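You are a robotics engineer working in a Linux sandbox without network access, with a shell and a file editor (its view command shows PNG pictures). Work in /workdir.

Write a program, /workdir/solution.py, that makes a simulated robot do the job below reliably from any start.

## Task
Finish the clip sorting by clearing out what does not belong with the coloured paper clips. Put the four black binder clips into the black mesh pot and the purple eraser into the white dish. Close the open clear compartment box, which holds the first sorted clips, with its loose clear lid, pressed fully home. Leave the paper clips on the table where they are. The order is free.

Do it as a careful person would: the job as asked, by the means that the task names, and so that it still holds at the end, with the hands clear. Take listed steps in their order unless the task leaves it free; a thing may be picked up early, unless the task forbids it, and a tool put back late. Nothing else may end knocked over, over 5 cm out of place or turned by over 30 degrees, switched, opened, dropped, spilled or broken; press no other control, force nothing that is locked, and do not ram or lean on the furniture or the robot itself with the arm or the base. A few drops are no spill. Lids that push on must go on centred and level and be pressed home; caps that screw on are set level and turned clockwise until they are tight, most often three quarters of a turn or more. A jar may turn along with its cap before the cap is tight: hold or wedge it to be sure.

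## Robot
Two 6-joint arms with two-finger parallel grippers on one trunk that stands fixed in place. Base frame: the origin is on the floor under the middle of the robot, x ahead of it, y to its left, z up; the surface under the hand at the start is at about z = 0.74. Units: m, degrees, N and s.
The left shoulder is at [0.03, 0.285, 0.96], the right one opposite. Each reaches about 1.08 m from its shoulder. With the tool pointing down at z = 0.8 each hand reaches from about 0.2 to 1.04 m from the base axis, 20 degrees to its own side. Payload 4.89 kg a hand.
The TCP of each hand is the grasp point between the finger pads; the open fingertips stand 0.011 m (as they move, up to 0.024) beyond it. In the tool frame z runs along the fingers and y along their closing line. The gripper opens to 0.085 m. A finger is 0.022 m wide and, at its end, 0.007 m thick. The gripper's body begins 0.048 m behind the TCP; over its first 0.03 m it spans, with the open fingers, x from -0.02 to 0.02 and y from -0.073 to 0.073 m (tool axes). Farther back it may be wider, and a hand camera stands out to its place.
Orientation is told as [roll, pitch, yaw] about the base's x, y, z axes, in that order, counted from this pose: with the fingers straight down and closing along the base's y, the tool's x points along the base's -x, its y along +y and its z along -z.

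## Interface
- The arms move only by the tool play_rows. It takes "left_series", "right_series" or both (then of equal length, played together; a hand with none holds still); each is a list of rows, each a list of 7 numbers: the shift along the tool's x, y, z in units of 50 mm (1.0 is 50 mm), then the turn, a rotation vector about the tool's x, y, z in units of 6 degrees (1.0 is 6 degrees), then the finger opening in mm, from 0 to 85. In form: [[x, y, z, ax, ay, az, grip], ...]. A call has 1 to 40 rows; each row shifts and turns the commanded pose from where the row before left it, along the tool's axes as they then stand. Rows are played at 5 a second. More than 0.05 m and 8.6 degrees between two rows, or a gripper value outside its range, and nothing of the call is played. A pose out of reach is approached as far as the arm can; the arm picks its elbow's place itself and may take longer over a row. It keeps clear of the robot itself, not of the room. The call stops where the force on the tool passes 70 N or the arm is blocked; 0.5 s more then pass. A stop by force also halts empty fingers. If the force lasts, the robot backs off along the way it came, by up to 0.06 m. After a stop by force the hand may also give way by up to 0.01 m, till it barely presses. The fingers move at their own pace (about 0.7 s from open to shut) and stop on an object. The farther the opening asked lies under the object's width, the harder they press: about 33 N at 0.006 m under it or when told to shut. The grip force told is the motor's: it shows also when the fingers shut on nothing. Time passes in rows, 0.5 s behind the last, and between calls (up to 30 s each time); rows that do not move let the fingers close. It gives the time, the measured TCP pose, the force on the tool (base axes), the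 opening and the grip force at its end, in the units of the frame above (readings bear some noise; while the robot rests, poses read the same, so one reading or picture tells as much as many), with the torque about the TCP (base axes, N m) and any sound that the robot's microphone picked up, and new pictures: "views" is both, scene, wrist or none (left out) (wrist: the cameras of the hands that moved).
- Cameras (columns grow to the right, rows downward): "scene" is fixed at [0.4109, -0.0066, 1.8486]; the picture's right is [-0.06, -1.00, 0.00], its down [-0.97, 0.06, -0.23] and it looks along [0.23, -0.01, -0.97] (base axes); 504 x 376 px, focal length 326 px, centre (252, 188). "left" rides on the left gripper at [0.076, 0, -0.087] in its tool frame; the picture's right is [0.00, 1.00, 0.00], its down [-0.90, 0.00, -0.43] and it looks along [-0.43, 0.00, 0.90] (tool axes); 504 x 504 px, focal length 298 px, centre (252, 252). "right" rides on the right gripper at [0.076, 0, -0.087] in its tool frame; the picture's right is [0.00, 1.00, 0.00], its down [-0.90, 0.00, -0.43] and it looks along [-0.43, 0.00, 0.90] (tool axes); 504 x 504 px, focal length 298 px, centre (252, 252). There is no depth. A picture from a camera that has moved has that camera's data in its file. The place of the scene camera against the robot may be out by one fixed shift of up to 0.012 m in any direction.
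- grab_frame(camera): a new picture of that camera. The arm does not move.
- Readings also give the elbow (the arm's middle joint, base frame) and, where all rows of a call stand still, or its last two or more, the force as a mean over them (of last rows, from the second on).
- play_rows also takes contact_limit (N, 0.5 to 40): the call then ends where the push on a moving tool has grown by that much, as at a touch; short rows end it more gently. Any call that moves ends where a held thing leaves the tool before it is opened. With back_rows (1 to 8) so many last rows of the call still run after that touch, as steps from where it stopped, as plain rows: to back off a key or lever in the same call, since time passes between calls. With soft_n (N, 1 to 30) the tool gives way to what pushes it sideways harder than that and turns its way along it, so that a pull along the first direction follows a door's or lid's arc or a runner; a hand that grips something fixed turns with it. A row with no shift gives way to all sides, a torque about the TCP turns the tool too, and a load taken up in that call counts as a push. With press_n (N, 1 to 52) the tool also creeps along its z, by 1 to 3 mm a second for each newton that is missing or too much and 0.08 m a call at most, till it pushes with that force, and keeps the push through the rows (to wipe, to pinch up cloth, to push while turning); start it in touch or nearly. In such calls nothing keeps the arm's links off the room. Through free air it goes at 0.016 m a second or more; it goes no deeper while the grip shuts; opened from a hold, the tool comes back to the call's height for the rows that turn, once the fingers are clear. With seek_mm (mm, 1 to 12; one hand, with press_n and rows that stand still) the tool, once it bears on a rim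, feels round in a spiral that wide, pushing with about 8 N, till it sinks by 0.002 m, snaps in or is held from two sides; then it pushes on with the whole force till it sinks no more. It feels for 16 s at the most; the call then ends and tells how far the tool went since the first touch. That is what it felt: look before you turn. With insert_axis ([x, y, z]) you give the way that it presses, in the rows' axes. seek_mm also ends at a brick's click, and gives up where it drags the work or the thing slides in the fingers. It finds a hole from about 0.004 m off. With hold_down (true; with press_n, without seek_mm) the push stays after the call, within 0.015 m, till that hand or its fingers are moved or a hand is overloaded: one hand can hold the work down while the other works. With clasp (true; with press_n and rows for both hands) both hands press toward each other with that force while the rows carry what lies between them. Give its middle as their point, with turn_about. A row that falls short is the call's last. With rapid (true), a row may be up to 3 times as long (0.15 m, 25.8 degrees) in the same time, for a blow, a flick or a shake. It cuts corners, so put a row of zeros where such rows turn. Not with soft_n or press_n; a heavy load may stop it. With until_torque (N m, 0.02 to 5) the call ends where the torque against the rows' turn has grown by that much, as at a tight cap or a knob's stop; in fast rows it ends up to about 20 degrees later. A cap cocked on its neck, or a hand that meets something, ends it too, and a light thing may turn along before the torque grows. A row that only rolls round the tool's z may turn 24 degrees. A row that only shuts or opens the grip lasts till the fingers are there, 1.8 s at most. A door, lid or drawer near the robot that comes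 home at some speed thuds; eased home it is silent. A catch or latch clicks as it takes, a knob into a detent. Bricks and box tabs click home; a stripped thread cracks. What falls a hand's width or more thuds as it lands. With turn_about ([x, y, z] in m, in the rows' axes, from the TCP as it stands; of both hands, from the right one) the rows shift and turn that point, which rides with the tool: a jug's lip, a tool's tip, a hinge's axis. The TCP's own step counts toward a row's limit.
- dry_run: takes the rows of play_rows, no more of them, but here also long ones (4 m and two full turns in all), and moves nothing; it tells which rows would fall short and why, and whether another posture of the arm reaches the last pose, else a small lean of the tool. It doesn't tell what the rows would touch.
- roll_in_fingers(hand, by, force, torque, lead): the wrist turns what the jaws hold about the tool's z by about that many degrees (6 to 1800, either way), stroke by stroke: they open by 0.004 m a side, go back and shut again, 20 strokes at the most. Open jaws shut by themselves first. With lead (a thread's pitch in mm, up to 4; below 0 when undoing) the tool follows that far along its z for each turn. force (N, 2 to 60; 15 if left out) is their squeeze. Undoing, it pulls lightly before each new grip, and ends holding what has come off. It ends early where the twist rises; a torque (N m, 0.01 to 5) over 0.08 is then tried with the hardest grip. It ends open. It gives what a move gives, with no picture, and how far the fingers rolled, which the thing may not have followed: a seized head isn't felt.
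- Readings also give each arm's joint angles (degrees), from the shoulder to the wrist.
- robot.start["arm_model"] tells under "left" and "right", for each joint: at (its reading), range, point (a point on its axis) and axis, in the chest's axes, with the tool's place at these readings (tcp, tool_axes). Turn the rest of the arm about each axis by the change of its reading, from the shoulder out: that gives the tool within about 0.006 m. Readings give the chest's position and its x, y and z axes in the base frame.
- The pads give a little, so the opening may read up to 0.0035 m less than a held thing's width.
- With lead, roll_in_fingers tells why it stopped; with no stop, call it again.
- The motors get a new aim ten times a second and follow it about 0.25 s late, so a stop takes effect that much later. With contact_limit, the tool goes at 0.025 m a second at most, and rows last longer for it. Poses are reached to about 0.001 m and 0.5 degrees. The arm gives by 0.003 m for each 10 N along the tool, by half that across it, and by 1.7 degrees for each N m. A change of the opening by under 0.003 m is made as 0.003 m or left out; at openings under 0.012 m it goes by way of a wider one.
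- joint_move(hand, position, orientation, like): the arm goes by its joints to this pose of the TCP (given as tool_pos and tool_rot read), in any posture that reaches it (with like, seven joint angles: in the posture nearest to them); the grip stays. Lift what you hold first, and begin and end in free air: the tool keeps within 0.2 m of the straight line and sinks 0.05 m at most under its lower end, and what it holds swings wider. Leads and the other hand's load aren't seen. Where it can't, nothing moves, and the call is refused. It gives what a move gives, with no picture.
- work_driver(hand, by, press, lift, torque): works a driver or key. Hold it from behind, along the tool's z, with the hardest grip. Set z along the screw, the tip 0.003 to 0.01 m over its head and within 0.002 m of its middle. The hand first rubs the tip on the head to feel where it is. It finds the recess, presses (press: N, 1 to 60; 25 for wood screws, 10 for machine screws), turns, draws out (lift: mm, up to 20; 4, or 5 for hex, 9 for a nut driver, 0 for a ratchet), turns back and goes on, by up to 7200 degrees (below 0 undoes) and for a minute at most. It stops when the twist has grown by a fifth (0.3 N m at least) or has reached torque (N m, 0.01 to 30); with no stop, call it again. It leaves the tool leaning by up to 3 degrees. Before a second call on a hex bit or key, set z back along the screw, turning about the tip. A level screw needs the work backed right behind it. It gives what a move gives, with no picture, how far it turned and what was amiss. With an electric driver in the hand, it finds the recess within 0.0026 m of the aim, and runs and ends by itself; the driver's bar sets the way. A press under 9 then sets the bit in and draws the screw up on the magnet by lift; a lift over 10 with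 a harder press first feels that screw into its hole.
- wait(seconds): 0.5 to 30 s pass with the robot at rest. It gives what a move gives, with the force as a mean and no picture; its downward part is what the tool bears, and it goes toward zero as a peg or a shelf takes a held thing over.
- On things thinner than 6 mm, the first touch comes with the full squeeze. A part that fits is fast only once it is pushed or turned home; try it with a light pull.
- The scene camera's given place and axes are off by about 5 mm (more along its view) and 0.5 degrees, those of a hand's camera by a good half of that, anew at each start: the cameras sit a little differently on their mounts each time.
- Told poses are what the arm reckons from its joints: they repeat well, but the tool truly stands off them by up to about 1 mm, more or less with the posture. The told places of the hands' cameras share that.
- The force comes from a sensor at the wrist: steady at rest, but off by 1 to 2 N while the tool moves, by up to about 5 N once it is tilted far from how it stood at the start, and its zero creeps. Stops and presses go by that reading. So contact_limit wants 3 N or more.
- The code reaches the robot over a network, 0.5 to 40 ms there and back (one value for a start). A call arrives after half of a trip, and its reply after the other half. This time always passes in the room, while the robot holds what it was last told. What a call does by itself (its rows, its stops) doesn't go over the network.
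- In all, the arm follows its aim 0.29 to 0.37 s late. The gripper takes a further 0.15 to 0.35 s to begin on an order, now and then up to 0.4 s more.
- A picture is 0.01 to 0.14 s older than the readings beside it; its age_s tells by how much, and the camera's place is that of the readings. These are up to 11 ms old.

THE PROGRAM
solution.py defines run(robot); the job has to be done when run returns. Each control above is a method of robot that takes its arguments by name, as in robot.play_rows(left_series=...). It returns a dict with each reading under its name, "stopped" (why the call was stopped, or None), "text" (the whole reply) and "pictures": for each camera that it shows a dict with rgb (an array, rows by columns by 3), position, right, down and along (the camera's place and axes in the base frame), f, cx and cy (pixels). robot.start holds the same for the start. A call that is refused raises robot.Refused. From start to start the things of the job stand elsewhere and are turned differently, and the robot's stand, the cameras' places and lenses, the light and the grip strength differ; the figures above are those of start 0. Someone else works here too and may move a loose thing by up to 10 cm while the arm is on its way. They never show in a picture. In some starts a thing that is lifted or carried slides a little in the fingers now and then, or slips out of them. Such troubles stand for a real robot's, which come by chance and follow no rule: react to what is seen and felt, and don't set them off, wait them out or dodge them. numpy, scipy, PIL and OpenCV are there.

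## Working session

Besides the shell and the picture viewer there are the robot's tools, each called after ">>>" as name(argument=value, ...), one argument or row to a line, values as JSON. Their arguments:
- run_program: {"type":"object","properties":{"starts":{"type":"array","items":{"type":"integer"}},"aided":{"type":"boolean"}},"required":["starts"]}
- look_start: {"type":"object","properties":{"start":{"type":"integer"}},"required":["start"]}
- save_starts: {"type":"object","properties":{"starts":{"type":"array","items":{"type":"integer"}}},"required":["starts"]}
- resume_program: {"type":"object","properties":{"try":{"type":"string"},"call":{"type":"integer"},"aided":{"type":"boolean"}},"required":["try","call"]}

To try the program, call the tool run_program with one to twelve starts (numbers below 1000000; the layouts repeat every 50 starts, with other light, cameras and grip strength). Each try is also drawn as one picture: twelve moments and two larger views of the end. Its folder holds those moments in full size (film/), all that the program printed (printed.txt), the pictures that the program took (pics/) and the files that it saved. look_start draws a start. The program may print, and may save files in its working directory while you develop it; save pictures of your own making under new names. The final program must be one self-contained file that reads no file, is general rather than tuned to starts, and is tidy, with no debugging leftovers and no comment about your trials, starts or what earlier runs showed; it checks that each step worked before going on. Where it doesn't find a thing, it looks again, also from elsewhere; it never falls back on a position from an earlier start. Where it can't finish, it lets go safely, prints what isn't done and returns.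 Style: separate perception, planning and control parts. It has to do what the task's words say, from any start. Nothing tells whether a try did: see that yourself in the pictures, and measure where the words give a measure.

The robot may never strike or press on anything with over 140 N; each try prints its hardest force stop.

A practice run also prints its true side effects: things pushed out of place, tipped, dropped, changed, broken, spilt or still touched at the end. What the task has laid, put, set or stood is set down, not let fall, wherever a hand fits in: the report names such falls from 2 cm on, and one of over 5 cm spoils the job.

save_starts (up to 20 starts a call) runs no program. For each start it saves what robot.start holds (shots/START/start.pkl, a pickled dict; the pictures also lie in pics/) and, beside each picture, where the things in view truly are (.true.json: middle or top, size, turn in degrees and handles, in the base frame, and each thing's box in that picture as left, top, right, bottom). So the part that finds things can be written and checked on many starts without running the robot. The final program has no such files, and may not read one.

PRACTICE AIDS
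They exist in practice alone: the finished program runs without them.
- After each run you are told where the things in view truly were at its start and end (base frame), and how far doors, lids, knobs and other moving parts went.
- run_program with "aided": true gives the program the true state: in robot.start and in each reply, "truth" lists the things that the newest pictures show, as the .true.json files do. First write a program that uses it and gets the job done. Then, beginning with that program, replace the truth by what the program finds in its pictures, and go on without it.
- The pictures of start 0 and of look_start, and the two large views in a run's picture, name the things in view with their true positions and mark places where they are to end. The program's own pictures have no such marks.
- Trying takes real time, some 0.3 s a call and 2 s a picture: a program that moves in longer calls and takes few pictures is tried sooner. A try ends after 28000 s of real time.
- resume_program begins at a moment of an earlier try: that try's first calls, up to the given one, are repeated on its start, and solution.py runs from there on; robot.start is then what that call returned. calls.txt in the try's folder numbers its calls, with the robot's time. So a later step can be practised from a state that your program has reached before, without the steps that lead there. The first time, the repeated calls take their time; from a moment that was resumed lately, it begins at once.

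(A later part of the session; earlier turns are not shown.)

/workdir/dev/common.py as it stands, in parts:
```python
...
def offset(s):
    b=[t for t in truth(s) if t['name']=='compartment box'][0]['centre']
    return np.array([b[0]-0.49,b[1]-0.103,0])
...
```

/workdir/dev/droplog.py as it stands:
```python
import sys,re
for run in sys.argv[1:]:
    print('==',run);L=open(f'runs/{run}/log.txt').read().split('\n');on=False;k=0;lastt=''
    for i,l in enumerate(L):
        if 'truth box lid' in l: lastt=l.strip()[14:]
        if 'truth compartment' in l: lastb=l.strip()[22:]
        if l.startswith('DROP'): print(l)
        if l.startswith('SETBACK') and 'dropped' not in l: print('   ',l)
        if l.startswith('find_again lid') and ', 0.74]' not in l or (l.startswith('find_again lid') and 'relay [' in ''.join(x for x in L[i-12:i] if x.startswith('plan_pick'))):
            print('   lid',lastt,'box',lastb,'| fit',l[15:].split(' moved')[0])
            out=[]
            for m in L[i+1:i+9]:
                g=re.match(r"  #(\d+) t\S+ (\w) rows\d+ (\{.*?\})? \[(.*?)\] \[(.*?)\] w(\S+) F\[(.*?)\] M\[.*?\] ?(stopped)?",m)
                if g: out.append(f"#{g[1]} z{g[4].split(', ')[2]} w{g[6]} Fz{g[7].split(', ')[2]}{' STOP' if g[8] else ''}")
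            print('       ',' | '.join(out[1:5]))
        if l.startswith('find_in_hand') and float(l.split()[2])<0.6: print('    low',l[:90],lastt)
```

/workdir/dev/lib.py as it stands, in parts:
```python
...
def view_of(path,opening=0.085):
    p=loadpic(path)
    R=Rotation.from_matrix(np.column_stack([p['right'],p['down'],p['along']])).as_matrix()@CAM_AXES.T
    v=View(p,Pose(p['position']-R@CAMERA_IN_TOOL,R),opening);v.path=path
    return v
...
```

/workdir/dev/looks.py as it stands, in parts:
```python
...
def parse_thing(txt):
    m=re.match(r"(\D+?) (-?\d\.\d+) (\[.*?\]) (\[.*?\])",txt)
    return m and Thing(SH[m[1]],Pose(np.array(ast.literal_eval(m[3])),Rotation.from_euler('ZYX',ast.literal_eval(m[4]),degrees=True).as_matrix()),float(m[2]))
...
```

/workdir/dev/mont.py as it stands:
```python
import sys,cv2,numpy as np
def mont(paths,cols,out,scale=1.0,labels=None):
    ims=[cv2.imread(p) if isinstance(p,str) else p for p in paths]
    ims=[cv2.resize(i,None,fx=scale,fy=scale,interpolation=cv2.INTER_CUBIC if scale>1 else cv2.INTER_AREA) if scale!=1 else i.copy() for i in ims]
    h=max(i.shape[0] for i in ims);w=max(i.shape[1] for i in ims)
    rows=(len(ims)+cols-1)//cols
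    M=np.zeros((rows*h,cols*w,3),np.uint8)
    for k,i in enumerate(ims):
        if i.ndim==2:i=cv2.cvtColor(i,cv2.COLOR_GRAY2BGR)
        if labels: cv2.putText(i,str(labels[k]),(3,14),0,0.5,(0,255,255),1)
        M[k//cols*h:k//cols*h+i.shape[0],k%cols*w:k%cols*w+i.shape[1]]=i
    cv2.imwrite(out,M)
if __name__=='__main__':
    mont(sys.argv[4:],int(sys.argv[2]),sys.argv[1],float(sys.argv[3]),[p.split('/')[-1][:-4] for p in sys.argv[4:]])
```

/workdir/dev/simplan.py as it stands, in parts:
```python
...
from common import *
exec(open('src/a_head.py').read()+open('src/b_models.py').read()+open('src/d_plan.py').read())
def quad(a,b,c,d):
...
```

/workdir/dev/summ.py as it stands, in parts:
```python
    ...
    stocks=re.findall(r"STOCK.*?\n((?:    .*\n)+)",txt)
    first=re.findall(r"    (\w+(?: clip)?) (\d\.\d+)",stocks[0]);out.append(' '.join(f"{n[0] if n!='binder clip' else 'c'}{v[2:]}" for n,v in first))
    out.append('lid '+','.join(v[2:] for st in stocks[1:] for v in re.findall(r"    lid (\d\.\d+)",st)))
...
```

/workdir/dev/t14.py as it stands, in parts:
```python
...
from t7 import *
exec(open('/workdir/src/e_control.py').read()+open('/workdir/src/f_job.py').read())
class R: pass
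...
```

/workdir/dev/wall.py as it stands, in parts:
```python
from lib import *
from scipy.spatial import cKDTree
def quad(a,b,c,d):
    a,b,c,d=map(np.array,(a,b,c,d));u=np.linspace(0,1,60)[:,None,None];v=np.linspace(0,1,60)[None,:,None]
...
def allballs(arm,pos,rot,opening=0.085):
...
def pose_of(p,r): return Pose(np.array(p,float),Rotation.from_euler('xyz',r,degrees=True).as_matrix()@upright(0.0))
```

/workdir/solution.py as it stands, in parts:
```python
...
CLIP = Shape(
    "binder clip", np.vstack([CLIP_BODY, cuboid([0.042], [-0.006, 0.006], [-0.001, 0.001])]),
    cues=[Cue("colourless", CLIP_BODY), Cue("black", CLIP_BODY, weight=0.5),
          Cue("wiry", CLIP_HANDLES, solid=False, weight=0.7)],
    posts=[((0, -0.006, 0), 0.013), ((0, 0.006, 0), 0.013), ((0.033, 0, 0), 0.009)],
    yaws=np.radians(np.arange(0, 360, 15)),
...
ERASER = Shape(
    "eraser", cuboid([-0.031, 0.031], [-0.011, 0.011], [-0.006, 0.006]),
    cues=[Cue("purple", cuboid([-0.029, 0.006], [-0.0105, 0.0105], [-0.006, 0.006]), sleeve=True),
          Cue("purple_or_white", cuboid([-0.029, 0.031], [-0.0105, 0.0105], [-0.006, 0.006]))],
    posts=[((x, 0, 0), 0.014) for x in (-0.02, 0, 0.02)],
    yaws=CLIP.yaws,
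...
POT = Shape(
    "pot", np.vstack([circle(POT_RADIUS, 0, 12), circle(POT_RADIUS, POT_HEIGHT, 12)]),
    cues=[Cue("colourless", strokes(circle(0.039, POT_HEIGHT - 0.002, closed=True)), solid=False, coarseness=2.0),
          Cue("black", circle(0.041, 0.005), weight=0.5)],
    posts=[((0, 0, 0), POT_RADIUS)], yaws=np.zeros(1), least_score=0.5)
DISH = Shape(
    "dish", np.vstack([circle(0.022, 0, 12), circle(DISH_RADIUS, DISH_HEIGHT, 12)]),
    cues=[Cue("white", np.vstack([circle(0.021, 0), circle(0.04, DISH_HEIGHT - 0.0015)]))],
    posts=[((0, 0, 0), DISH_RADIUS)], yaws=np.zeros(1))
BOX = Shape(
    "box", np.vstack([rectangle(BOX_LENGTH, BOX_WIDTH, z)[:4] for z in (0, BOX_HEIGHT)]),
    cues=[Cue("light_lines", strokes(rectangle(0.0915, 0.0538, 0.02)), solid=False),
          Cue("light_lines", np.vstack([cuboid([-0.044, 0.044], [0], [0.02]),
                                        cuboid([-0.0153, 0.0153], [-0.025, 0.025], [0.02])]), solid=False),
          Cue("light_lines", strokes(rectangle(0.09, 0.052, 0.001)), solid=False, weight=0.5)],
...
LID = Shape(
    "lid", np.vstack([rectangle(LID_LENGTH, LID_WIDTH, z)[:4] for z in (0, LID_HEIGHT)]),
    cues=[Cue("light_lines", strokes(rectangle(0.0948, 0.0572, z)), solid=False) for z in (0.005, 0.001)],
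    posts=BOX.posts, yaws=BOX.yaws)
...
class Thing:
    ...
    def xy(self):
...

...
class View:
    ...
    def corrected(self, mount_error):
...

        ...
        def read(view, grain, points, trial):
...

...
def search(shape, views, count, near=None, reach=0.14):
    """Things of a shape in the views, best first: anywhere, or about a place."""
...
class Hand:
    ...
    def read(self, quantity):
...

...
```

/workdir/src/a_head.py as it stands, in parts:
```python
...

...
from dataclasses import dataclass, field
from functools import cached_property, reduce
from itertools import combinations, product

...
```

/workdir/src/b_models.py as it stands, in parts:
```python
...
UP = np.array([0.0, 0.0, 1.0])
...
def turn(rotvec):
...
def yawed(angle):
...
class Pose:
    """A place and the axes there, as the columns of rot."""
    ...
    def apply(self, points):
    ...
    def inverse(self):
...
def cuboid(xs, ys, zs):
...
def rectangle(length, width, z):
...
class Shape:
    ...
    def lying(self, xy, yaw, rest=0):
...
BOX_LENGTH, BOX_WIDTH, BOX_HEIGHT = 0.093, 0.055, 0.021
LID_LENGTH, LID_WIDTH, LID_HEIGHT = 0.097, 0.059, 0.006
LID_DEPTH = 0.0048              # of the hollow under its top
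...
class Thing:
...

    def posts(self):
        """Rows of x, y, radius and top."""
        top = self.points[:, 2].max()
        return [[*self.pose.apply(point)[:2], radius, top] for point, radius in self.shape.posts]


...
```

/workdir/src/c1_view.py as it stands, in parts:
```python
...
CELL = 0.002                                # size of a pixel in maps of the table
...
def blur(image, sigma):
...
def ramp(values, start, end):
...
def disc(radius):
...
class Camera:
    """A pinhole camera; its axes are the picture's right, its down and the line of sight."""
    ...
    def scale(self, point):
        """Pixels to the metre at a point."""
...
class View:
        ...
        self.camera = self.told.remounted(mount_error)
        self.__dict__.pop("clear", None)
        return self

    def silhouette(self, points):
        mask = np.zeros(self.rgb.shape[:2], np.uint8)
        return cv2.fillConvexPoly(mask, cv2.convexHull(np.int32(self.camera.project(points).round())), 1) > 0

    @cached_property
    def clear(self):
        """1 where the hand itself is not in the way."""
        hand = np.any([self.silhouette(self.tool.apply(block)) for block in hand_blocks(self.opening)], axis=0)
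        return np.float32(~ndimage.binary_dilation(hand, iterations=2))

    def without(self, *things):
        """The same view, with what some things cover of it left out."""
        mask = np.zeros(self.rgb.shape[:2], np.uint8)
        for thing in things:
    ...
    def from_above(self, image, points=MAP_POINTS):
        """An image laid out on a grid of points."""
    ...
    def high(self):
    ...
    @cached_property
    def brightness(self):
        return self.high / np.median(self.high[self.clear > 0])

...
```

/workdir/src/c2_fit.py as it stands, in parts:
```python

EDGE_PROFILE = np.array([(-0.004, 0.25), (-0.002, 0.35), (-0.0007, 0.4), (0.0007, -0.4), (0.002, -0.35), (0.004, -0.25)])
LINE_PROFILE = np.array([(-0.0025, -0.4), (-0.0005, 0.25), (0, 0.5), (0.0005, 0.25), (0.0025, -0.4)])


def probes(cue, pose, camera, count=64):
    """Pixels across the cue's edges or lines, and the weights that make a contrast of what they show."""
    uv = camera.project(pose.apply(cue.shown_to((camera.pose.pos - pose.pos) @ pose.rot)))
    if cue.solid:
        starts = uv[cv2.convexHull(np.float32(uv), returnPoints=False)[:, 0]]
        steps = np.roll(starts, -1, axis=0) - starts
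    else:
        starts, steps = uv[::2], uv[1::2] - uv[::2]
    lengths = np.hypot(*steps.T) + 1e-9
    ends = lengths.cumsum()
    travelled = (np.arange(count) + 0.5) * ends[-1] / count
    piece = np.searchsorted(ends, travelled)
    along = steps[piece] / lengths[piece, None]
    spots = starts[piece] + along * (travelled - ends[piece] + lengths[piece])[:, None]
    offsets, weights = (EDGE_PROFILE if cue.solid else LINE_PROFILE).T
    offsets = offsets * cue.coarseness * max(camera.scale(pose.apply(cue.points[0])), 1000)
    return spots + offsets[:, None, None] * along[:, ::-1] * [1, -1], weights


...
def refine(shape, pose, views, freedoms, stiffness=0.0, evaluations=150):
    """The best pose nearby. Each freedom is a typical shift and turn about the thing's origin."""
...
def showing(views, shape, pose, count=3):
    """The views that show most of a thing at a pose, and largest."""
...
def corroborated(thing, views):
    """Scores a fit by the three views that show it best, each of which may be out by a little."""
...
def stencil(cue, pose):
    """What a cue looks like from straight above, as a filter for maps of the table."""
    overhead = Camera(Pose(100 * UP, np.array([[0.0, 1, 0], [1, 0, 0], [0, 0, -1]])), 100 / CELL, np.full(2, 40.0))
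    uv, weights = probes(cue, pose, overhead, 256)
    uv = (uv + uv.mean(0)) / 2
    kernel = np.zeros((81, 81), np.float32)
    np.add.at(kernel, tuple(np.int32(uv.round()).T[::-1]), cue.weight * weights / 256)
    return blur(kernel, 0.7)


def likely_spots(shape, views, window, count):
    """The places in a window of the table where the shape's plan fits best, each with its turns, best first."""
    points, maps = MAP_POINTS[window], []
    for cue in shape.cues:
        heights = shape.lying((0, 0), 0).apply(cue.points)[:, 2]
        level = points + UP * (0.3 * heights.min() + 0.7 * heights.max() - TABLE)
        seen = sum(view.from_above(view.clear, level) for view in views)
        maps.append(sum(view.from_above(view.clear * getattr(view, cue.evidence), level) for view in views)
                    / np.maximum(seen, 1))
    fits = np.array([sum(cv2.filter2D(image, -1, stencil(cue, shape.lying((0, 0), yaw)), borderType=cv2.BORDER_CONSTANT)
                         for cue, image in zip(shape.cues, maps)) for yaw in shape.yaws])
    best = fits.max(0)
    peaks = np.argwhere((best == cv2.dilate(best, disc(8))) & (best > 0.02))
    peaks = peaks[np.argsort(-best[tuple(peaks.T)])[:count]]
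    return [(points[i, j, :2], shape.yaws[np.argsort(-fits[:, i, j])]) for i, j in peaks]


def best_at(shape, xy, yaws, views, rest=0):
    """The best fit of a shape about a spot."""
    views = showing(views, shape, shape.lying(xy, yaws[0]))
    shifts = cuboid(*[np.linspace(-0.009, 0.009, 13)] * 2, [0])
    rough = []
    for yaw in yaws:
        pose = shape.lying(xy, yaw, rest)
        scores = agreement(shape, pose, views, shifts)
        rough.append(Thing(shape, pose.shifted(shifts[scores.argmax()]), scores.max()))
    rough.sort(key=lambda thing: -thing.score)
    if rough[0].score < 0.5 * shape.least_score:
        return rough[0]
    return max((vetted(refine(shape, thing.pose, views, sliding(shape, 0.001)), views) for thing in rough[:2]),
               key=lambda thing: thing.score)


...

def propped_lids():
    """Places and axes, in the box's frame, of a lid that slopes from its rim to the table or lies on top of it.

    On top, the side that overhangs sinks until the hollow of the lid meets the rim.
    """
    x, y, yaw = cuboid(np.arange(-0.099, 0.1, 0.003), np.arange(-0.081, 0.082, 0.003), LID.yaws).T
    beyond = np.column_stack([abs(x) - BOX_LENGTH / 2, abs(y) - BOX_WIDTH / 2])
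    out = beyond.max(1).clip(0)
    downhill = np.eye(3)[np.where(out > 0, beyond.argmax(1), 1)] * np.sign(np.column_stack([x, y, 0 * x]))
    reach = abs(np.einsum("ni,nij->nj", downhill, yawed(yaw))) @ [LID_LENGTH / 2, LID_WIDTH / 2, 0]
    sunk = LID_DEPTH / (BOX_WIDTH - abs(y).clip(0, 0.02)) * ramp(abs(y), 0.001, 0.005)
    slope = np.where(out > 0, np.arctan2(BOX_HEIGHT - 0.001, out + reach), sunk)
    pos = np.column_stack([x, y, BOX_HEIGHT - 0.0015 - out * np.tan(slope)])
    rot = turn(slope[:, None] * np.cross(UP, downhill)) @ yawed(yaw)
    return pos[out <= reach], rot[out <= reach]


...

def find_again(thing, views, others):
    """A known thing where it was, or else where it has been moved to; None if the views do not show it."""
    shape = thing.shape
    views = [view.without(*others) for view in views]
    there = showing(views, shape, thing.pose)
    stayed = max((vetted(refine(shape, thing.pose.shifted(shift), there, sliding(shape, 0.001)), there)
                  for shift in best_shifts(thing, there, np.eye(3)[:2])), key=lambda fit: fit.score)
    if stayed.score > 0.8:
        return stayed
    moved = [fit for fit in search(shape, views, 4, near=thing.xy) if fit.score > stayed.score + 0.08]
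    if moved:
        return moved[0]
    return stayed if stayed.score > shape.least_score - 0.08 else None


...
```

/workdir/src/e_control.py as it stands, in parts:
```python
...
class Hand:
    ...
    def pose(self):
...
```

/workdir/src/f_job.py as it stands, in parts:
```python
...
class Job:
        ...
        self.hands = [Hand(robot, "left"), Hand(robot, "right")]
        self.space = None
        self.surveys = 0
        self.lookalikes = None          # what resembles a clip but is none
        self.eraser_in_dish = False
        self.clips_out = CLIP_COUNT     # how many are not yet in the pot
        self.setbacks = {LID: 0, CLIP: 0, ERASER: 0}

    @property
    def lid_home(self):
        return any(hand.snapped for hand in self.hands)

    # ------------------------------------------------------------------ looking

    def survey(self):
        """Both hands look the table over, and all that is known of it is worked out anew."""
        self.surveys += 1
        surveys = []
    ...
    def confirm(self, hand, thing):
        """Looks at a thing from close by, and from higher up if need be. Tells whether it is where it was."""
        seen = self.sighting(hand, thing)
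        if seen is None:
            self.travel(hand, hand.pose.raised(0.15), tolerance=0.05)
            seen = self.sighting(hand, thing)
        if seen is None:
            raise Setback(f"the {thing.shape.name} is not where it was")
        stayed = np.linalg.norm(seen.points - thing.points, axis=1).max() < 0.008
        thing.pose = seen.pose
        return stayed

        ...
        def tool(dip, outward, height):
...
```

```bash
cd /workdir; grep mount runs/024_start101/log.txt; cat > dev/t30.py <<'E'
from lib import *
import faulthandler,resource,re,ast
faulthandler.dump_traceback_later(90,exit=True)
run='runs/024_start101'
errs=[np.array(ast.literal_eval(m)) for m in re.findall(r"mount_error (\[.*?\])",open(run+'/log.txt').read())]
views=[view_of(f).corrected(e) for s,e in zip(('left','right'),errs) for f in sorted(glob.glob(f'{run}/pics/*_{s}.png'))[1:]]
print(len(views))
for sh,c in((POT,4),(DISH,4),(BOX,8),(ERASER,4),(LID,12),(CLIP,14)):
    t=time.time();r=search(sh,views,c);print(sh.name,[(x.xy.round(2).tolist(),round(x.score,2)) for x in r],round(time.time()-t,1),resource.getrusage(0).ru_maxrss//1024,'MB',flush=True)
E
python3 dev/t30.py; ls -la --time-style=full-iso runs/024_start10[0-3]/log.txt runs/024_start10[0-3]/solution.py runs/024_start10[0-3]/map1.pkl; cat /sys/fs/cgroup/memory.max /sys/fs/cgroup/memory.events /sys/fs/cgroup/memory.peak 2>/dev/null
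```

```text
mount_error [0.0019, 0.001, -0.002, -0.0007, 0.0046, -0.001] 4.6s
mount_error [0.0033, -0.0034, 0.0003, 0.0047, 0.0003, 0.0033] 4.5s
16
pot [([0.64, -0.15], np.float64(0.9))] 1.4 267 MB
dish [([0.9, -0.26], np.float64(1.0)), ([0.77, -0.71], np.float64(0.64))] 0.5 284 MB
box [([0.49, 0.1], np.float64(0.93)), ([0.49, 0.07], np.float64(0.69)), ([0.49, 0.13], np.float64(0.63))] 4.4 441 MB
eraser [([0.72, 0.26], np.float64(0.98)), ([0.72, 0.24], np.float64(0.74))] 2.7 441 MB
lid [([0.54, -0.06], np.float64(0.92))] 3.5 470 MB
binder clip [([0.78, 0.23], np.float64(0.96)), ([0.87, -0.09], np.float64(0.93)), ([0.74, -0.04], np.float64(0.92)), ([0.67, 0.0], np.float64(0.89)), ([0.91, 0.1], np.float32(0.61))] 12.2 470 MB
-rw-r--r-- 1 agent agent 27056 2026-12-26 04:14:09.845226870 +0000 runs/024_start100/log.txt
-rw-r--r-- 1 agent agent 76990 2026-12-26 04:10:05.770160270 +0000 runs/024_start100/map1.pkl
-rw-r--r-- 1 agent agent 81407 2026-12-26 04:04:31.884129551 +0000 runs/024_start100/solution.py
-rw-r--r-- 1 agent agent  3067 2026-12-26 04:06:23.757209835 +0000 runs/024_start101/log.txt
-rw-r--r-- 1 agent agent 81407 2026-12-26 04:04:13.253545852 +0000 runs/024_start101/solution.py
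-rw-r--r-- 1 agent agent 26491 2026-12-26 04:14:26.108484013 +0000 runs/024_start102/log.txt
-rw-r--r-- 1 agent agent 76990 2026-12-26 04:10:01.212385452 +0000 runs/024_start102/map1.pkl
-rw-r--r-- 1 agent agent 81407 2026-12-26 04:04:32.069215530 +0000 runs/024_start102/solution.py
-rw-r--r-- 1 agent agent 35383 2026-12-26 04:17:02.941233196 +0000 runs/024_start103/log.txt
-rw-r--r-- 1 agent agent 76990 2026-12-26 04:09:47.937547043 +0000 runs/024_start103/map1.pkl
-rw-r--r-- 1 agent agent 81407 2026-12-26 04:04:12.799451249 +0000 runs/024_start103/solution.py
```

```bash
cd /workdir; python3 - <<'E'
p='src/c2_fit.py';s=open(p).read()
old=s[s.index('    fits = np.array([sum(cv2.filter2D'):s.index('def best_at')]
new='''    stencils = np.array([[stencil(cue, shape.lying((0, 0), yaw)) for cue in shape.cues] for yaw in shape.yaws])
    correlate = partial(cv2.filter2D, ddepth=-1, borderType=cv2.BORDER_CONSTANT)
    best = reduce(np.maximum, (sum(correlate(image, kernel=kernel) for image, kernel in zip(maps, kernels))
                               for kernels in stencils))
    peaks = np.argwhere((best == cv2.dilate(best, disc(8))) & (best > 0.02))
    peaks = peaks[np.argsort(-best[tuple(peaks.T)])[:count]]
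    padded, size = np.pad(maps, [(0, 0), (STENCIL_REACH,) * 2, (STENCIL_REACH,) * 2]), stencils.shape[-1]
    fits = [(stencils * padded[:, i:i + size, j:j + size]).sum((1, 2, 3)) for i, j in peaks]
    return [(points[i, j, :2], shape.yaws[np.argsort(-fit)]) for (i, j), fit in zip(peaks, fits)]


'''
s=s.replace(old,new)
s=s.replace('''    overhead = Camera(Pose(100 * UP, np.array([[0.0, 1, 0], [1, 0, 0], [0, 0, -1]])), 100 / CELL, np.full(2, 40.0))
''','''    overhead = Camera(Pose(100 * UP, np.array([[0.0, 1, 0], [1, 0, 0], [0, 0, -1]])), 100 / CELL, STENCIL_REACH)
''')
s=s.replace("kernel = np.zeros((81, 81), np.float32)","kernel = np.zeros((2 * STENCIL_REACH + 1,) * 2, np.float32)")
s=s.replace('''EDGE_PROFILE = np.array([(-0.004, 0.25), (-0.002, 0.35), (-0.0007, 0.4), (0.0007, -0.4), (0.002, -0.35), (0.004, -0.25)])
LINE_PROFILE = np.array([(-0.0025, -0.4), (-0.0005, 0.25), (0, 0.5), (0.0005, 0.25), (0.0025, -0.4)])
''','''# Offsets across an edge or a thin line, and the weights of what is seen there.
EDGE_PROFILE = np.array([(-0.004, -0.002, -0.0007, 0.0007, 0.002, 0.004), (0.25, 0.35, 0.4, -0.4, -0.35, -0.25)])
LINE_PROFILE = np.array([(-0.0025, -0.0005, 0, 0.0005, 0.0025), (-0.4, 0.25, 0.5, 0.25, -0.4)])
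STENCIL_REACH = 40                          # in cells
''')
s=s.replace("offsets, weights = (EDGE_PROFILE if cue.solid else LINE_PROFILE).T","offsets, weights = EDGE_PROFILE if cue.solid else LINE_PROFILE")
old=s[s.index('def propped_lids'):s.index('def find_again')]
new='''def propped_lids(yaw):
    """Places and axes, in the box's frame, of a lid that slopes from its rim to the table or lies on top of it.

    On top, the side that overhangs sinks until the hollow of the lid meets the rim.
    """
    x, y, _ = cuboid(np.arange(-0.099, 0.1, 0.003), np.arange(-0.081, 0.082, 0.003), [0]).T
    beyond = np.column_stack([abs(x) - BOX_LENGTH / 2, abs(y) - BOX_WIDTH / 2])
    out = beyond.max(1).clip(0)
    downhill = np.eye(3)[np.where(out > 0, beyond.argmax(1), 1)] * np.sign(np.column_stack([x, y, 0 * x]))
    reach = abs(downhill @ yawed(yaw)) @ [LID_LENGTH / 2, LID_WIDTH / 2, 0]
    sunk = LID_DEPTH / (BOX_WIDTH - abs(y).clip(0, 0.02)) * ramp(abs(y), 0.001, 0.005)
    slope = np.where(out > 0, np.arctan2(BOX_HEIGHT - 0.001, out + reach), sunk)
    pos = np.column_stack([x, y, BOX_HEIGHT - 0.0015 - out * np.tan(slope)])
    rot = turn(slope[:, None] * np.cross(UP, downhill)) @ yawed(yaw)
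    return pos[out <= reach], rot[out <= reach]


def lid_on_box(box, views):
    """The best fit of a lid that has fallen onto the box."""
    near = showing(views, BOX, box.pose, 6)
    lines = [np.tanh(3 * blur(view.clear * view.light_lines, 0.001 * view.camera.scale(box.pose.pos))) for view in near]
    corners = rectangle(0.095, 0.057, LID_HEIGHT / 2)
    outline = np.linspace(corners[:-1], corners[1:], 8, endpoint=False).reshape(-1, 3)
    rough = []
    for pos, rot in map(propped_lids, LID.yaws):
        points = box.pose.apply(outline @ rot.transpose(0, 2, 1) + pos[:, None])
        scores = sum((view.from_above(image, points).mean(1) for view, image in zip(near, lines)), np.zeros(len(pos)))
        rough += [Thing(LID, box.pose @ Pose(pos[i], rot[i]), scores[i]) for i in np.argsort(-scores)[:60]]
    rough.sort(key=lambda lid: -lid.score)
    fits = []
    while rough and len(fits) < 8:
        fits.append(refine(LID, rough[0].pose, near, np.diag([0.0015] * 3 + [0.05, 0.03, 0.03]), 0.005, 400))
        rough = [lid for lid in rough if lid.offset(rough[0]) > 0.008]
    return corroborated(max(fits, key=lambda fit: fit.score), views)


'''
s=s.replace(old,new)
open(p,'w').write(s)
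p='src/b_models.py';s=open(p).read()
s=s.replace('''    def posts(self):''','''    def offset(self, other):
        """How far any of its points is from the same point of the thing in another pose."""
        return np.linalg.norm(self.points - other.points, axis=1).max()

    def posts(self):''')
open(p,'w').write(s)
p='src/f_job.py';s=open(p).read()
s=s.replace("stayed = np.linalg.norm(seen.points - thing.points, axis=1).max() < 0.008","stayed = seen.offset(thing) < 0.008")
open(p,'w').write(s)
p='src/a_head.py';s=open(p).read()
s=s.replace("cached_property, reduce","cached_property, partial, reduce")
open(p,'w').write(s)
p='src/c1_view.py';s=open(p).read()
for n in('low','high','brightness'):
    s=s.replace(f"    @cached_property\n    def {n}(",f"    @property\n    def {n}(")
s=s.replace('''        return self.high / np.median(self.high[self.clear > 0])''','''        high = self.high
        return high / np.median(high[self.clear > 0])''')
open(p,'w').write(s)
E
python3 dev/t31.py
```

```text
base 118
mount now 11 peak 91 rss 169 max 217 5.2s
mount now 11 peak 91 rss 169 max 217 5.1s
map now 89 peak 155 rss 271 max 302 2.9s
pot[([0.64, -0.15], 0.9)] now 104 peak 151 rss 259 max 302 1.2s
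dish[([0.901, -0.255], 1.0), ([0.773, -0.713], 0.64)] now 104 peak 149 rss 270 max 302 0.5s
box[([0.489, 0.101], 0.92), ([0.489, 0.07], 0.7), ([0.489, 0.131], 0.62)] now 104 peak 153 rss 277 max 302 5.8s
eraser[([0.722, 0.259], 0.98), ([0.718, 0.237], 0.74)] now 120 peak 167 rss 259 max 310 3.6s
lid[([0.539, -0.059], 0.9)] now 120 peak 167 rss 259 max 310 5.2s
onbox [0.4889 0.102  0.7557] 0.66 now 120 peak 138 rss 277 max 310 5.4s
clip[([0.777, 0.232], 0.96), ([0.874, -0.089], 0.93), ([0.735, -0.035], 0.93), ([0.674, 0.005], 0.89), ([0.911, 0.1], 0.61)] now 120 peak 200 rss 261 max 342 22.2s
{'rgb': 'uint8', 'clear': 'float32', 'colourless': 'float32', 'white': 'float32', 'purple': 'float32', 'light_lines': 'float32', 'black': 'float32', 'purple_or_white': 'float32'}
```

```bash
cd /workdir; sed -i 's/^    first=re.findall/    if not stocks: continue\n    first=re.findall/' dev/summ.py; python3 dev/summ.py 024; n=$(grep -n "fingers missed" runs/024_start103/log.txt | head -1 | cut -d: -f1); sed -n "$((n-15)),$((n+2))p" runs/024_start103/log.txt | cut -c1-200; sed -n "$n,\$p" runs/024_start103/log.txt | grep -A8 STOCK | head -9 | cut -c1-150; python3 dev/droplog.py 024_start103 024_start107 024_start111 2>&1| cut -c1-150
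```

```text
100 p89 d99 b93 e96 l91 c95 c95 c92 c91 | lid  | lastclip [(0.93, 0.05, 0.61)] | close l94 b96 c83 p78 e95 d96 none0 | hand 0.46 | tries 1 press 1 | slid 1.7 | wall 0.061
102 p89 d99 b90 e96 l95 c97 c95 c93 c92 | lid  | lastclip [(0.98, 0.1, 0.63)] | close l93 b94 c88 p74 e97 d83 none0 | hand 0.44 | tries 1 press 1 | slid 2.2 | wall 0.050
103 p89 d99 b90 e97 l87 c94 c94 c93 c87 | lid 94 | lastclip [(0.93, 0.05, 0.63)] | close l91 b90 c75 p72 e93 d97 none0 | hand 0.39 | tries 1 press 1 | slid 3.6 | wall 0.056
104 p90 d99 b89 e97 l92 c93 c91 c87 c84 | lid  | lastclip [(0.98, 0.05, 0.61)] | close l87 b89 c81 p59 e97 d97 none0 | hand 0.38 | tries 1 press 1 | slid 6.5 | wall 0.068
106 p91 d00 b90 e99 l93 c95 c94 c94 c93 | lid  | lastclip [(1.18, -0.05, 0.71)] | close l93 b93 c76 p69 e95 d99 none0 | hand 0.56 | tries 1 press 1 | slid 2.3 | wall 0.056
107 p90 d99 b90 e99 l94 c92 c91 c90 c90 | lid 94,90 | lastclip [(0.78, 0.2, 0.91)] | close l93 b95 c71 p66 e93 d100 none0 | hand 0.43 | tries 1 press 1 | slid 2.4 | wall 0.066
108 p90 d00 b93 e99 l92 c97 c96 c95 c93 | lid  | lastclip [(0.91, 0.1, 0.61)] | close l91 b96 c86 p71 e94 d98 none0 | hand 0.47 | tries 1 press 1 | slid 1.6 | wall 0.043
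109 p88 d99 b87 e99 l95 c96 c93 c93 c90 | lid  | lastclip [(0.98, 0.1, 0.62)] | close l94 b90 c81 p62 e90 d99 none0 | hand 0.49 | tries 1 press 1 | slid 1.7 | wall 0.053
110 p89 d99 b92 e98 l89 c93 c92 c91 c86 | lid  | lastclip [(0.91, 0.1, 0.63)] | close l94 b93 c84 p64 e96 d92 none0 | hand 0.40 | tries 1 press 1 | slid 5.3 | wall 0.072
111 p90 d99 b90 e98 l88 c95 c94 c93 c89 | lid 91 | lastclip [(0.93, 0.05, 0.61)] | close l87 b92 c89 p55 e96 d99 none0 | hand 0.49 | tries 1 press 1 | slid 1.7 | wall 0.050
112 p90 d99 b88 e97 l89 c93 c93 c91 c91 | lid  | lastclip [(1.18, -0.05, 0.7)] | close l93 b92 c84 p59 e97 d88 none0 | hand 0.37 | tries 1 press 1 | slid 1.6 | wall 0.057
  #119 t280.2 r rows2  [0.5988, -0.2788, 0.8384] [-0.1, -0.3, -97.7] w0.0372 F[-0.3, 0.0, 0.3] M[0.0, -0.06, 0.02]  
  #120 t282.3 r rows6  [0.5986, -0.2786, 0.8851] [-0.1, -0.3, -97.7] w0.0372 F[-0.8, 0.0, 0.0] M[0.0, -0.11, -0.01]  
plan_pick binder clip 0.95 [0.8906, -0.1157, 0.7469] [-95.2, 8.0, 0.0] -> side -1.0 w0.032 c0.2/0.2 axis[-0.01 -0.09 -1.  ] relay None slide None 0.0s
plan_path [[0.69, -0.23, 0.89], [0.8, -0.17, 0.89], [0.89, -0.12, 0.81]] 0.2s
  #121 t287.3 r rows14  [0.891, -0.1185, 0.8123] [-0.1, -5.1, -95.4] w0.0852 F[-0.7, 0.1, 0.1] M[-0.01, -0.11, 0.02]  
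  #122 pic right
      truth binder clip [0.888, -0.13, 0.748] 175.0 0
      truth binder clip [0.811, 0.005, 0.748] 0.0 0
      truth weighing dish [0.796, -0.115, 0.752] -123.0 0
search binder clip [([0.89, -0.12], 0.75)] 1.4s
find_again binder clip 0.75 [0.8905, -0.1157, 0.7469] [-95.6, 8.0, 0.0] moved [-0.1  0.   0. ] 1.5s
  #123 t295.1 r rows3  [0.8911, -0.1185, 0.7927] [-0.1, -5.1, -95.9] w0.0484 F[-0.7, -0.3, 0.1] M[0.05, -0.11, -0.01]  
  #124 t296.2 r rows1  [0.8904, -0.1162, 0.7934] [-0.1, -5.1, -95.4] w0.0484 F[-0.6, 0.0, 0.5] M[0.03, -0.09, -0.01]  
  #125 t299.9 r rows14 {'contact_limit': 4.0} [0.8904, -0.1161, 0.7677] [-0.1, -5.1, -95.4] w0.0484 F[-0.3, -0.1, 0.4] M[0.04, -0.05, 0.0]  
  #126 t301.6 r rows2  [0.8904, -0.1161, 0.7677] [-0.1, -5.1, -95.4] w0.0231 F[-0.3, -0.3, 0.6] M[0.07, -0.04, -0.01]  
SETBACK the fingers missed the binder clip
  #127 t303.1 r rows2  [0.8904, -0.1161, 0.7677] [-0.1, -5.1, -95.4] w0.0283 F[-0.6, 0.3, 0.3] M[-0.02, -0.08, 0.0]  
  #128 t307.4 r rows17  [0.8905, -0.1156, 0.898] [0.0, -5.1, -95.4] w0.0283 F[-0.3, -0.2, -0.5] M[0.02, -0.04, -0.01]  
STOCK 22s 
    pot 0.89 [0.6006, -0.2723, 0.74] [0.0, 0.0, 0.0] 
    dish 1.00 [0.7971, -0.1159, 0.74] [0.0, 0.0, 0.0] 
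    box 0.81 [0.4962, 0.094, 0.74] [90.0, 0.0, 0.0] 
    eraser 0.96 [0.989, 0.1984, 0.746] [142.7, 0.0, 0.0] 
    binder clip 0.95 [0.857, -0.1704, 0.7469] [-78.7, 8.0, 0.0] 
    binder clip 0.92 [0.8121, -0.0113, 0.7469] [89.6, 8.0, 0.0] 
    binder clip 0.91 [0.8583, 0.2348, 0.7469] [44.0, 8.0, 0.0] 
    alike [([0.93, 0.05], 0.64)] in dish False out 3
== 024_start103
    SETBACK the lid slipped from the fingers
Traceback (most recent call last):
  File "/workdir/dev/droplog.py", line 16, in <module>
    if l.startswith('find_in_hand') and float(l.split()[2])<0.6: print('    low',l[:90],lastt)
                                        ~~~~~^^^^^^^^^^^^^^
ValueError: could not convert string to float: 'clip'
```

```bash
cd /workdir; cat > dev/inhand.py <<'E'
# error of each in-hand fit against the truth
import sys,re,ast,glob,numpy as np
from lib import *
from looks import parse_thing
rows=[]
for run in sorted(sum([glob.glob(f'runs/{a}*') for a in sys.argv[1:]],[])):
    tr=[]
    for l in open(run+'/log.txt'):
        m=re.match(r"  #(\d+) pic",l)
        if m: tr=[];call=m[1]
        m=re.match(r"      truth (\D+) (\[.*?\]) (\S+) (\S+)",l)
        if m: tr.append((m[1],np.array(ast.literal_eval(m[2])),float(m[3]),m[4]))
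        if l.startswith('find_in_hand'):
            t=parse_thing(l[13:]);sl=np.array(re.search(r"slid \[(.*?)\]",l)[1].split(),float)
            c=t.pose.apply({'binder clip':[0.016,0,0],'eraser':[0,0,0],'lid':[0,0,0.003]}[t.shape.name])
            cand=[x for x in tr if t.shape.name in x[0]]
            if not cand: continue
            x=min(cand,key=lambda x:np.linalg.norm(x[1]-c));e=(x[1]-c)*1000
            rows.append((np.linalg.norm(e),run[5:],call,t.shape.name,t.score,e.round(1),sl,x[3]))
for r in sorted(rows,key=lambda r:-r[0])[:14]: print('%.1f'%r[0],*r[1:])
print(len(rows),'median',np.median([r[0] for r in rows]).round(1))
for r in sorted(rows,key=lambda r:-np.abs(r[6]).max())[:5]: print('slid','%.1f'%r[0],*r[1:])
E
python3 dev/inhand.py 018 021 024
```

```text
18.7 021_start71 130 lid 0.31 [-1.5 -5.2 17.9] [-0.  -0.1 -0. ] 0
18.6 021_start71 122 lid 0.31 [-0.7 -4.3 18.1] [-0.  -0.5 -0.1] 0
18.6 021_start71 105 lid 0.34 [-1.  -4.8 17.9] [-0.2 -0.1  0.3] 0
18.4 021_start71 117 lid 0.31 [-1.7 -4.8 17.7] [-0.1 -0.8  0.2] 0
18.4 021_start71 107 lid 0.32 [-0.1 -4.6 17.8] [ 0.2  0.1 -0.2] 0
18.3 021_start71 109 lid 0.34 [-1.  -4.9 17.6] [-0.  -0.2  0.2] 0
18.2 021_start71 135 lid 0.32 [-1.2 -4.2 17.7] [ 0.1 -0.  -0. ] 0
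9.6 021_start71 91 lid 0.54 [ 1.4 -2.4  9.2] [-0.2  0.8  1.6] 18
6.8 024_start104 98 binder clip 0.68 [0.1 6.4 2.4] [-5.1  0.  -0.9] 15
5.9 021_start73 100 binder clip 0.45 [-4.   2.2  3.7] [-0.7 -2.   0.2] 5
5.5 021_start73 86 binder clip 0.66 [-1.9  2.6  4.5] [-0.9 -0.4  0.8] 0
5.4 018_start61 116 binder clip 0.64 [ 0.1 -1.   5.3] [-0.6 -0.1  1.5] 15
5.4 024_start102 111 binder clip 0.96 [2.7 1.6 4.4] [-1.5 -0.5  0. ] 0
5.4 024_start112 119 binder clip 0.63 [ 1.3 -1.5  5. ] [-0.4 -0.5  0.1] 0
535 median 3.1
slid 1.9 024_start104 101 binder clip 0.55 [-0.3  0.3  1.9] [6.5 0.1 0.6] 15
slid 5.3 024_start110 174 eraser 0.4 [ 4.9 -0.9 -1.9] [ 5.3 -0.  -0.2] 1
slid 6.8 024_start104 98 binder clip 0.68 [0.1 6.4 2.4] [-5.1  0.  -0.9] 15
slid 2.9 024_start103 202 binder clip 0.61 [ 2.8 -0.9  0. ] [3.6 1.4 0.2] 29
slid 0.7 018_start68 96 binder clip 0.46 [ 0.5 -0.6 -0.1] [-3.5 -0.5  0.2] 27
```

```bash
cd /workdir; cat > dev/slides.py <<'E'
# true movement of held things in the tool frame between looks
import sys,re,ast,glob,numpy as np
from wall import *
from looks import parse_thing
rows=[]
for run in sorted(sum([glob.glob(f'runs/{a}*') for a in sys.argv[1:]],[])):
    tr=[];prev=None;slip='slipped' in open(run+'/log.txt').read()
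    for l in open(run+'/log.txt'):
        m=re.match(r"  #(\d+) t(\S+) (\w) rows\d+ (?:\{.*?\})? (\[.*?\]) (\[.*?\]) w(\S+)",l)
        if m: tool=pose_of(ast.literal_eval(m[4]),ast.literal_eval(m[5]))
        if l.startswith('plan_pick') or l.startswith('SETBACK'): prev=None
        m=re.match(r"  #(\d+) pic",l)
        if m: tr=[];call=m[1]
        m=re.match(r"      truth (\D+) (\[.*?\]) (\S+) (\S+)",l)
        if m: tr.append((m[1],np.array(ast.literal_eval(m[2])),float(m[3]),m[4]))
        if l.startswith('find_in_hand'):
            t=parse_thing(l[13:]);cand=[x for x in tr if t.shape.name in x[0]]
            if not cand: continue
            x=min(cand,key=lambda x:np.linalg.norm(x[1]-t.pose.pos));p=tool.inverse().apply(x[1])*1000
            if prev is not None: rows.append((np.linalg.norm(p-prev),run[5:],call,t.shape.name,(p-prev).round(1),slip))
            prev=p
for r in sorted(rows,key=lambda r:-r[0])[:12]: print('%.1f'%r[0],*r[1:])
print(len(rows),'median',np.median([r[0] for r in rows]).round(1))
E
python3 dev/slides.py 018 021 024; for r in runs/018* runs/021* runs/024*; do grep -B3 "SETBACK.*slipped" $r/log.txt | grep "rows" | tail -n 9 | grep stopped | sed 's/M\[.*\] //' | sed "s#^#${r:5} #" | cut -c1-170; done
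```

```text
4.9 024_start107 247 binder clip [0.9 0.6 4.7] True
4.8 024_start110 174 eraser [ 2.3 -0.5  4.1] True
4.7 018_start62 132 binder clip [0.4 0.6 4.6] True
4.6 024_start103 202 binder clip [1.5 0.2 4.4] True
3.1 018_start67 174 binder clip [ 0.7 -0.5  3. ] True
2.9 021_start74 143 eraser [-0.9  0.9  2.5] False
2.8 018_start68 92 binder clip [0.7 0.5 2.6] False
2.7 024_start111 125 binder clip [0.2 0.3 2.7] True
2.4 021_start71 293 binder clip [ 0.5 -0.7  2.3] True
2.3 021_start76 138 eraser [ 0.  -0.6  2.3] False
2.3 021_start75 130 eraser [ 1.3  1.5 -1.2] False
2.1 018_start62 160 binder clip [0.2 0.1 2.1] True
320 median 0.7
018_start62   #46 t120.7 l rows6  [0.3905, -0.1112, 0.805] [0.1, -0.1, 89.2] w0.0483 F[-0.1, -0.1, -0.1] stopped in row 6 (left hand): the held thing left the tool; the c
018_start63   #129 t306.3 r rows21  [0.8304, -0.0029, 0.8825] [3.2, -25.0, -1.0] w0.012 F[1.1, -0.6, -0.1] stopped in row 7 (right hand): the held thing left the tool; th
018_start67   #71 t174.7 r rows14 {'contact_limit': 3} [0.5254, -0.2299, 0.8444] [-0.1, -0.3, -14.9] w0.0232 F[0.6, 0.3, 0.2] stopped in row 11 (right hand): the held thi
018_start67   #115 t275.6 r rows17  [0.5063, -0.1156, 0.89] [0.1, -0.1, 96.5] w0.0232 F[0.9, 0.5, 0.2] stopped in row 10 (right hand): the held thing left the tool; the c
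018_start67   #189 t437.8 r rows28  [0.7073, -0.0346, 0.8113] [0.5, 0.2, 51.3] w0.0227 F[0.0, 0.5, 0.1] stopped in row 11 (right hand): the held thing left the tool; the 
018_start67   #235 t546.1 l rows18  [0.6307, -0.1006, 0.8911] [0.4, -0.3, -138.3] w0.0232 F[-0.2, 0.0, 0.4] stopped in row 10 (left hand): the held thing left the tool; t
021_start71   #49 t125.4 l rows15  [0.4881, 0.0979, 0.8036] [-0.2, -0.3, -89.8] w0.0479 F[-1.0, -0.1, 0.4] stopped in row 15 (left hand): the held thing left the tool; th
021_start71   #323 t776.3 r rows37  [0.7081, 0.0814, 0.9792] [3.1, -19.3, -26.1] w0.0129 F[0.9, -0.3, -1.0] stopped in row 13 (right hand): the held thing left the tool; 
021_start78   #48 t122.5 l rows12  [0.4652, 0.0149, 0.8037] [-0.3, 0.3, 94.8] w0.0499 F[-0.1, -0.3, 0.0] stopped in row 5 (left hand): the held thing left the tool; the c
021_start79   #118 t267.0 l rows27  [0.7586, 0.0808, 0.8149] [-0.3, -0.5, 87.7] w0.0227 F[-0.5, 0.3, 0.2] stopped in row 8 (left hand): the held thing left the tool; the 
021_start79   #175 t403.5 r rows37  [0.869, -0.1145, 0.9802] [-1.8, -14.7, 16.8] w0.0532 F[-0.3, -0.3, 0.5] stopped in row 24 (right hand): the held thing left the tool; 
024_start103   #48 t92.1 l rows11  [0.516, 0.0165, 0.8041] [0.0, 0.3, 94.5] w0.0501 F[-0.5, 0.4, -0.9] stopped in row 5 (left hand): the held thing left the tool; the com
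024_start107   #48 t115.6 l rows16  [0.5201, 0.0081, 0.8046] [0.2, 0.4, 97.2] w0.0481 F[-0.6, -0.2, 0.4] stopped in row 5 (left hand): the held thing left the tool; the c
024_start107   #91 t224.2 l rows6  [0.4992, -0.0409, 0.804] [-0.1, 0.1, 92.7] w0.0464 F[-1.6, 0.3, -0.4] stopped in row 6 (left hand): the held thing left the tool; the c
024_start107   #184 t432.8 r rows25  [0.6357, -0.093, 0.8101] [-0.1, 0.0, -10.8] w0.0213 F[0.3, -0.7, 0.3] stopped in row 8 (right hand): the held thing left the tool; th
024_start107   #273 t631.3 r rows27  [0.7798, -0.0075, 0.814] [1.2, -5.2, -11.5] w0.0123 F[0.6, -0.2, 0.3] stopped in row 7 (right hand): the held thing left the tool; th
024_start110   #67 t162.2 r rows22  [0.7224, -0.0966, 0.8136] [-0.7, -0.1, 56.2] w0.0212 F[-0.9, -0.1, -0.4] stopped in row 5 (right hand): the held thing left the tool; 
024_start111   #48 t118.8 l rows12  [0.4906, 0.0952, 0.8056] [-0.1, 0.5, 89.5] w0.05 F[0.4, 0.1, -0.8] stopped in row 12 (left hand): the held thing left the tool; the co
024_start111   #172 t405.8 l rows32  [0.6156, -0.184, 0.8989] [-0.2, -0.2, -16.8] w0.0239 F[0.2, 0.6, -0.7] stopped in row 28 (left hand): the held thing left the tool; t
024_start111   #229 t544.3 r rows35  [0.8312, -0.018, 0.8153] [4.2, -19.4, 62.5] w0.0127 F[0.2, 0.0, 0.5] stopped in row 10 (right hand): the held thing left the tool; th
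```

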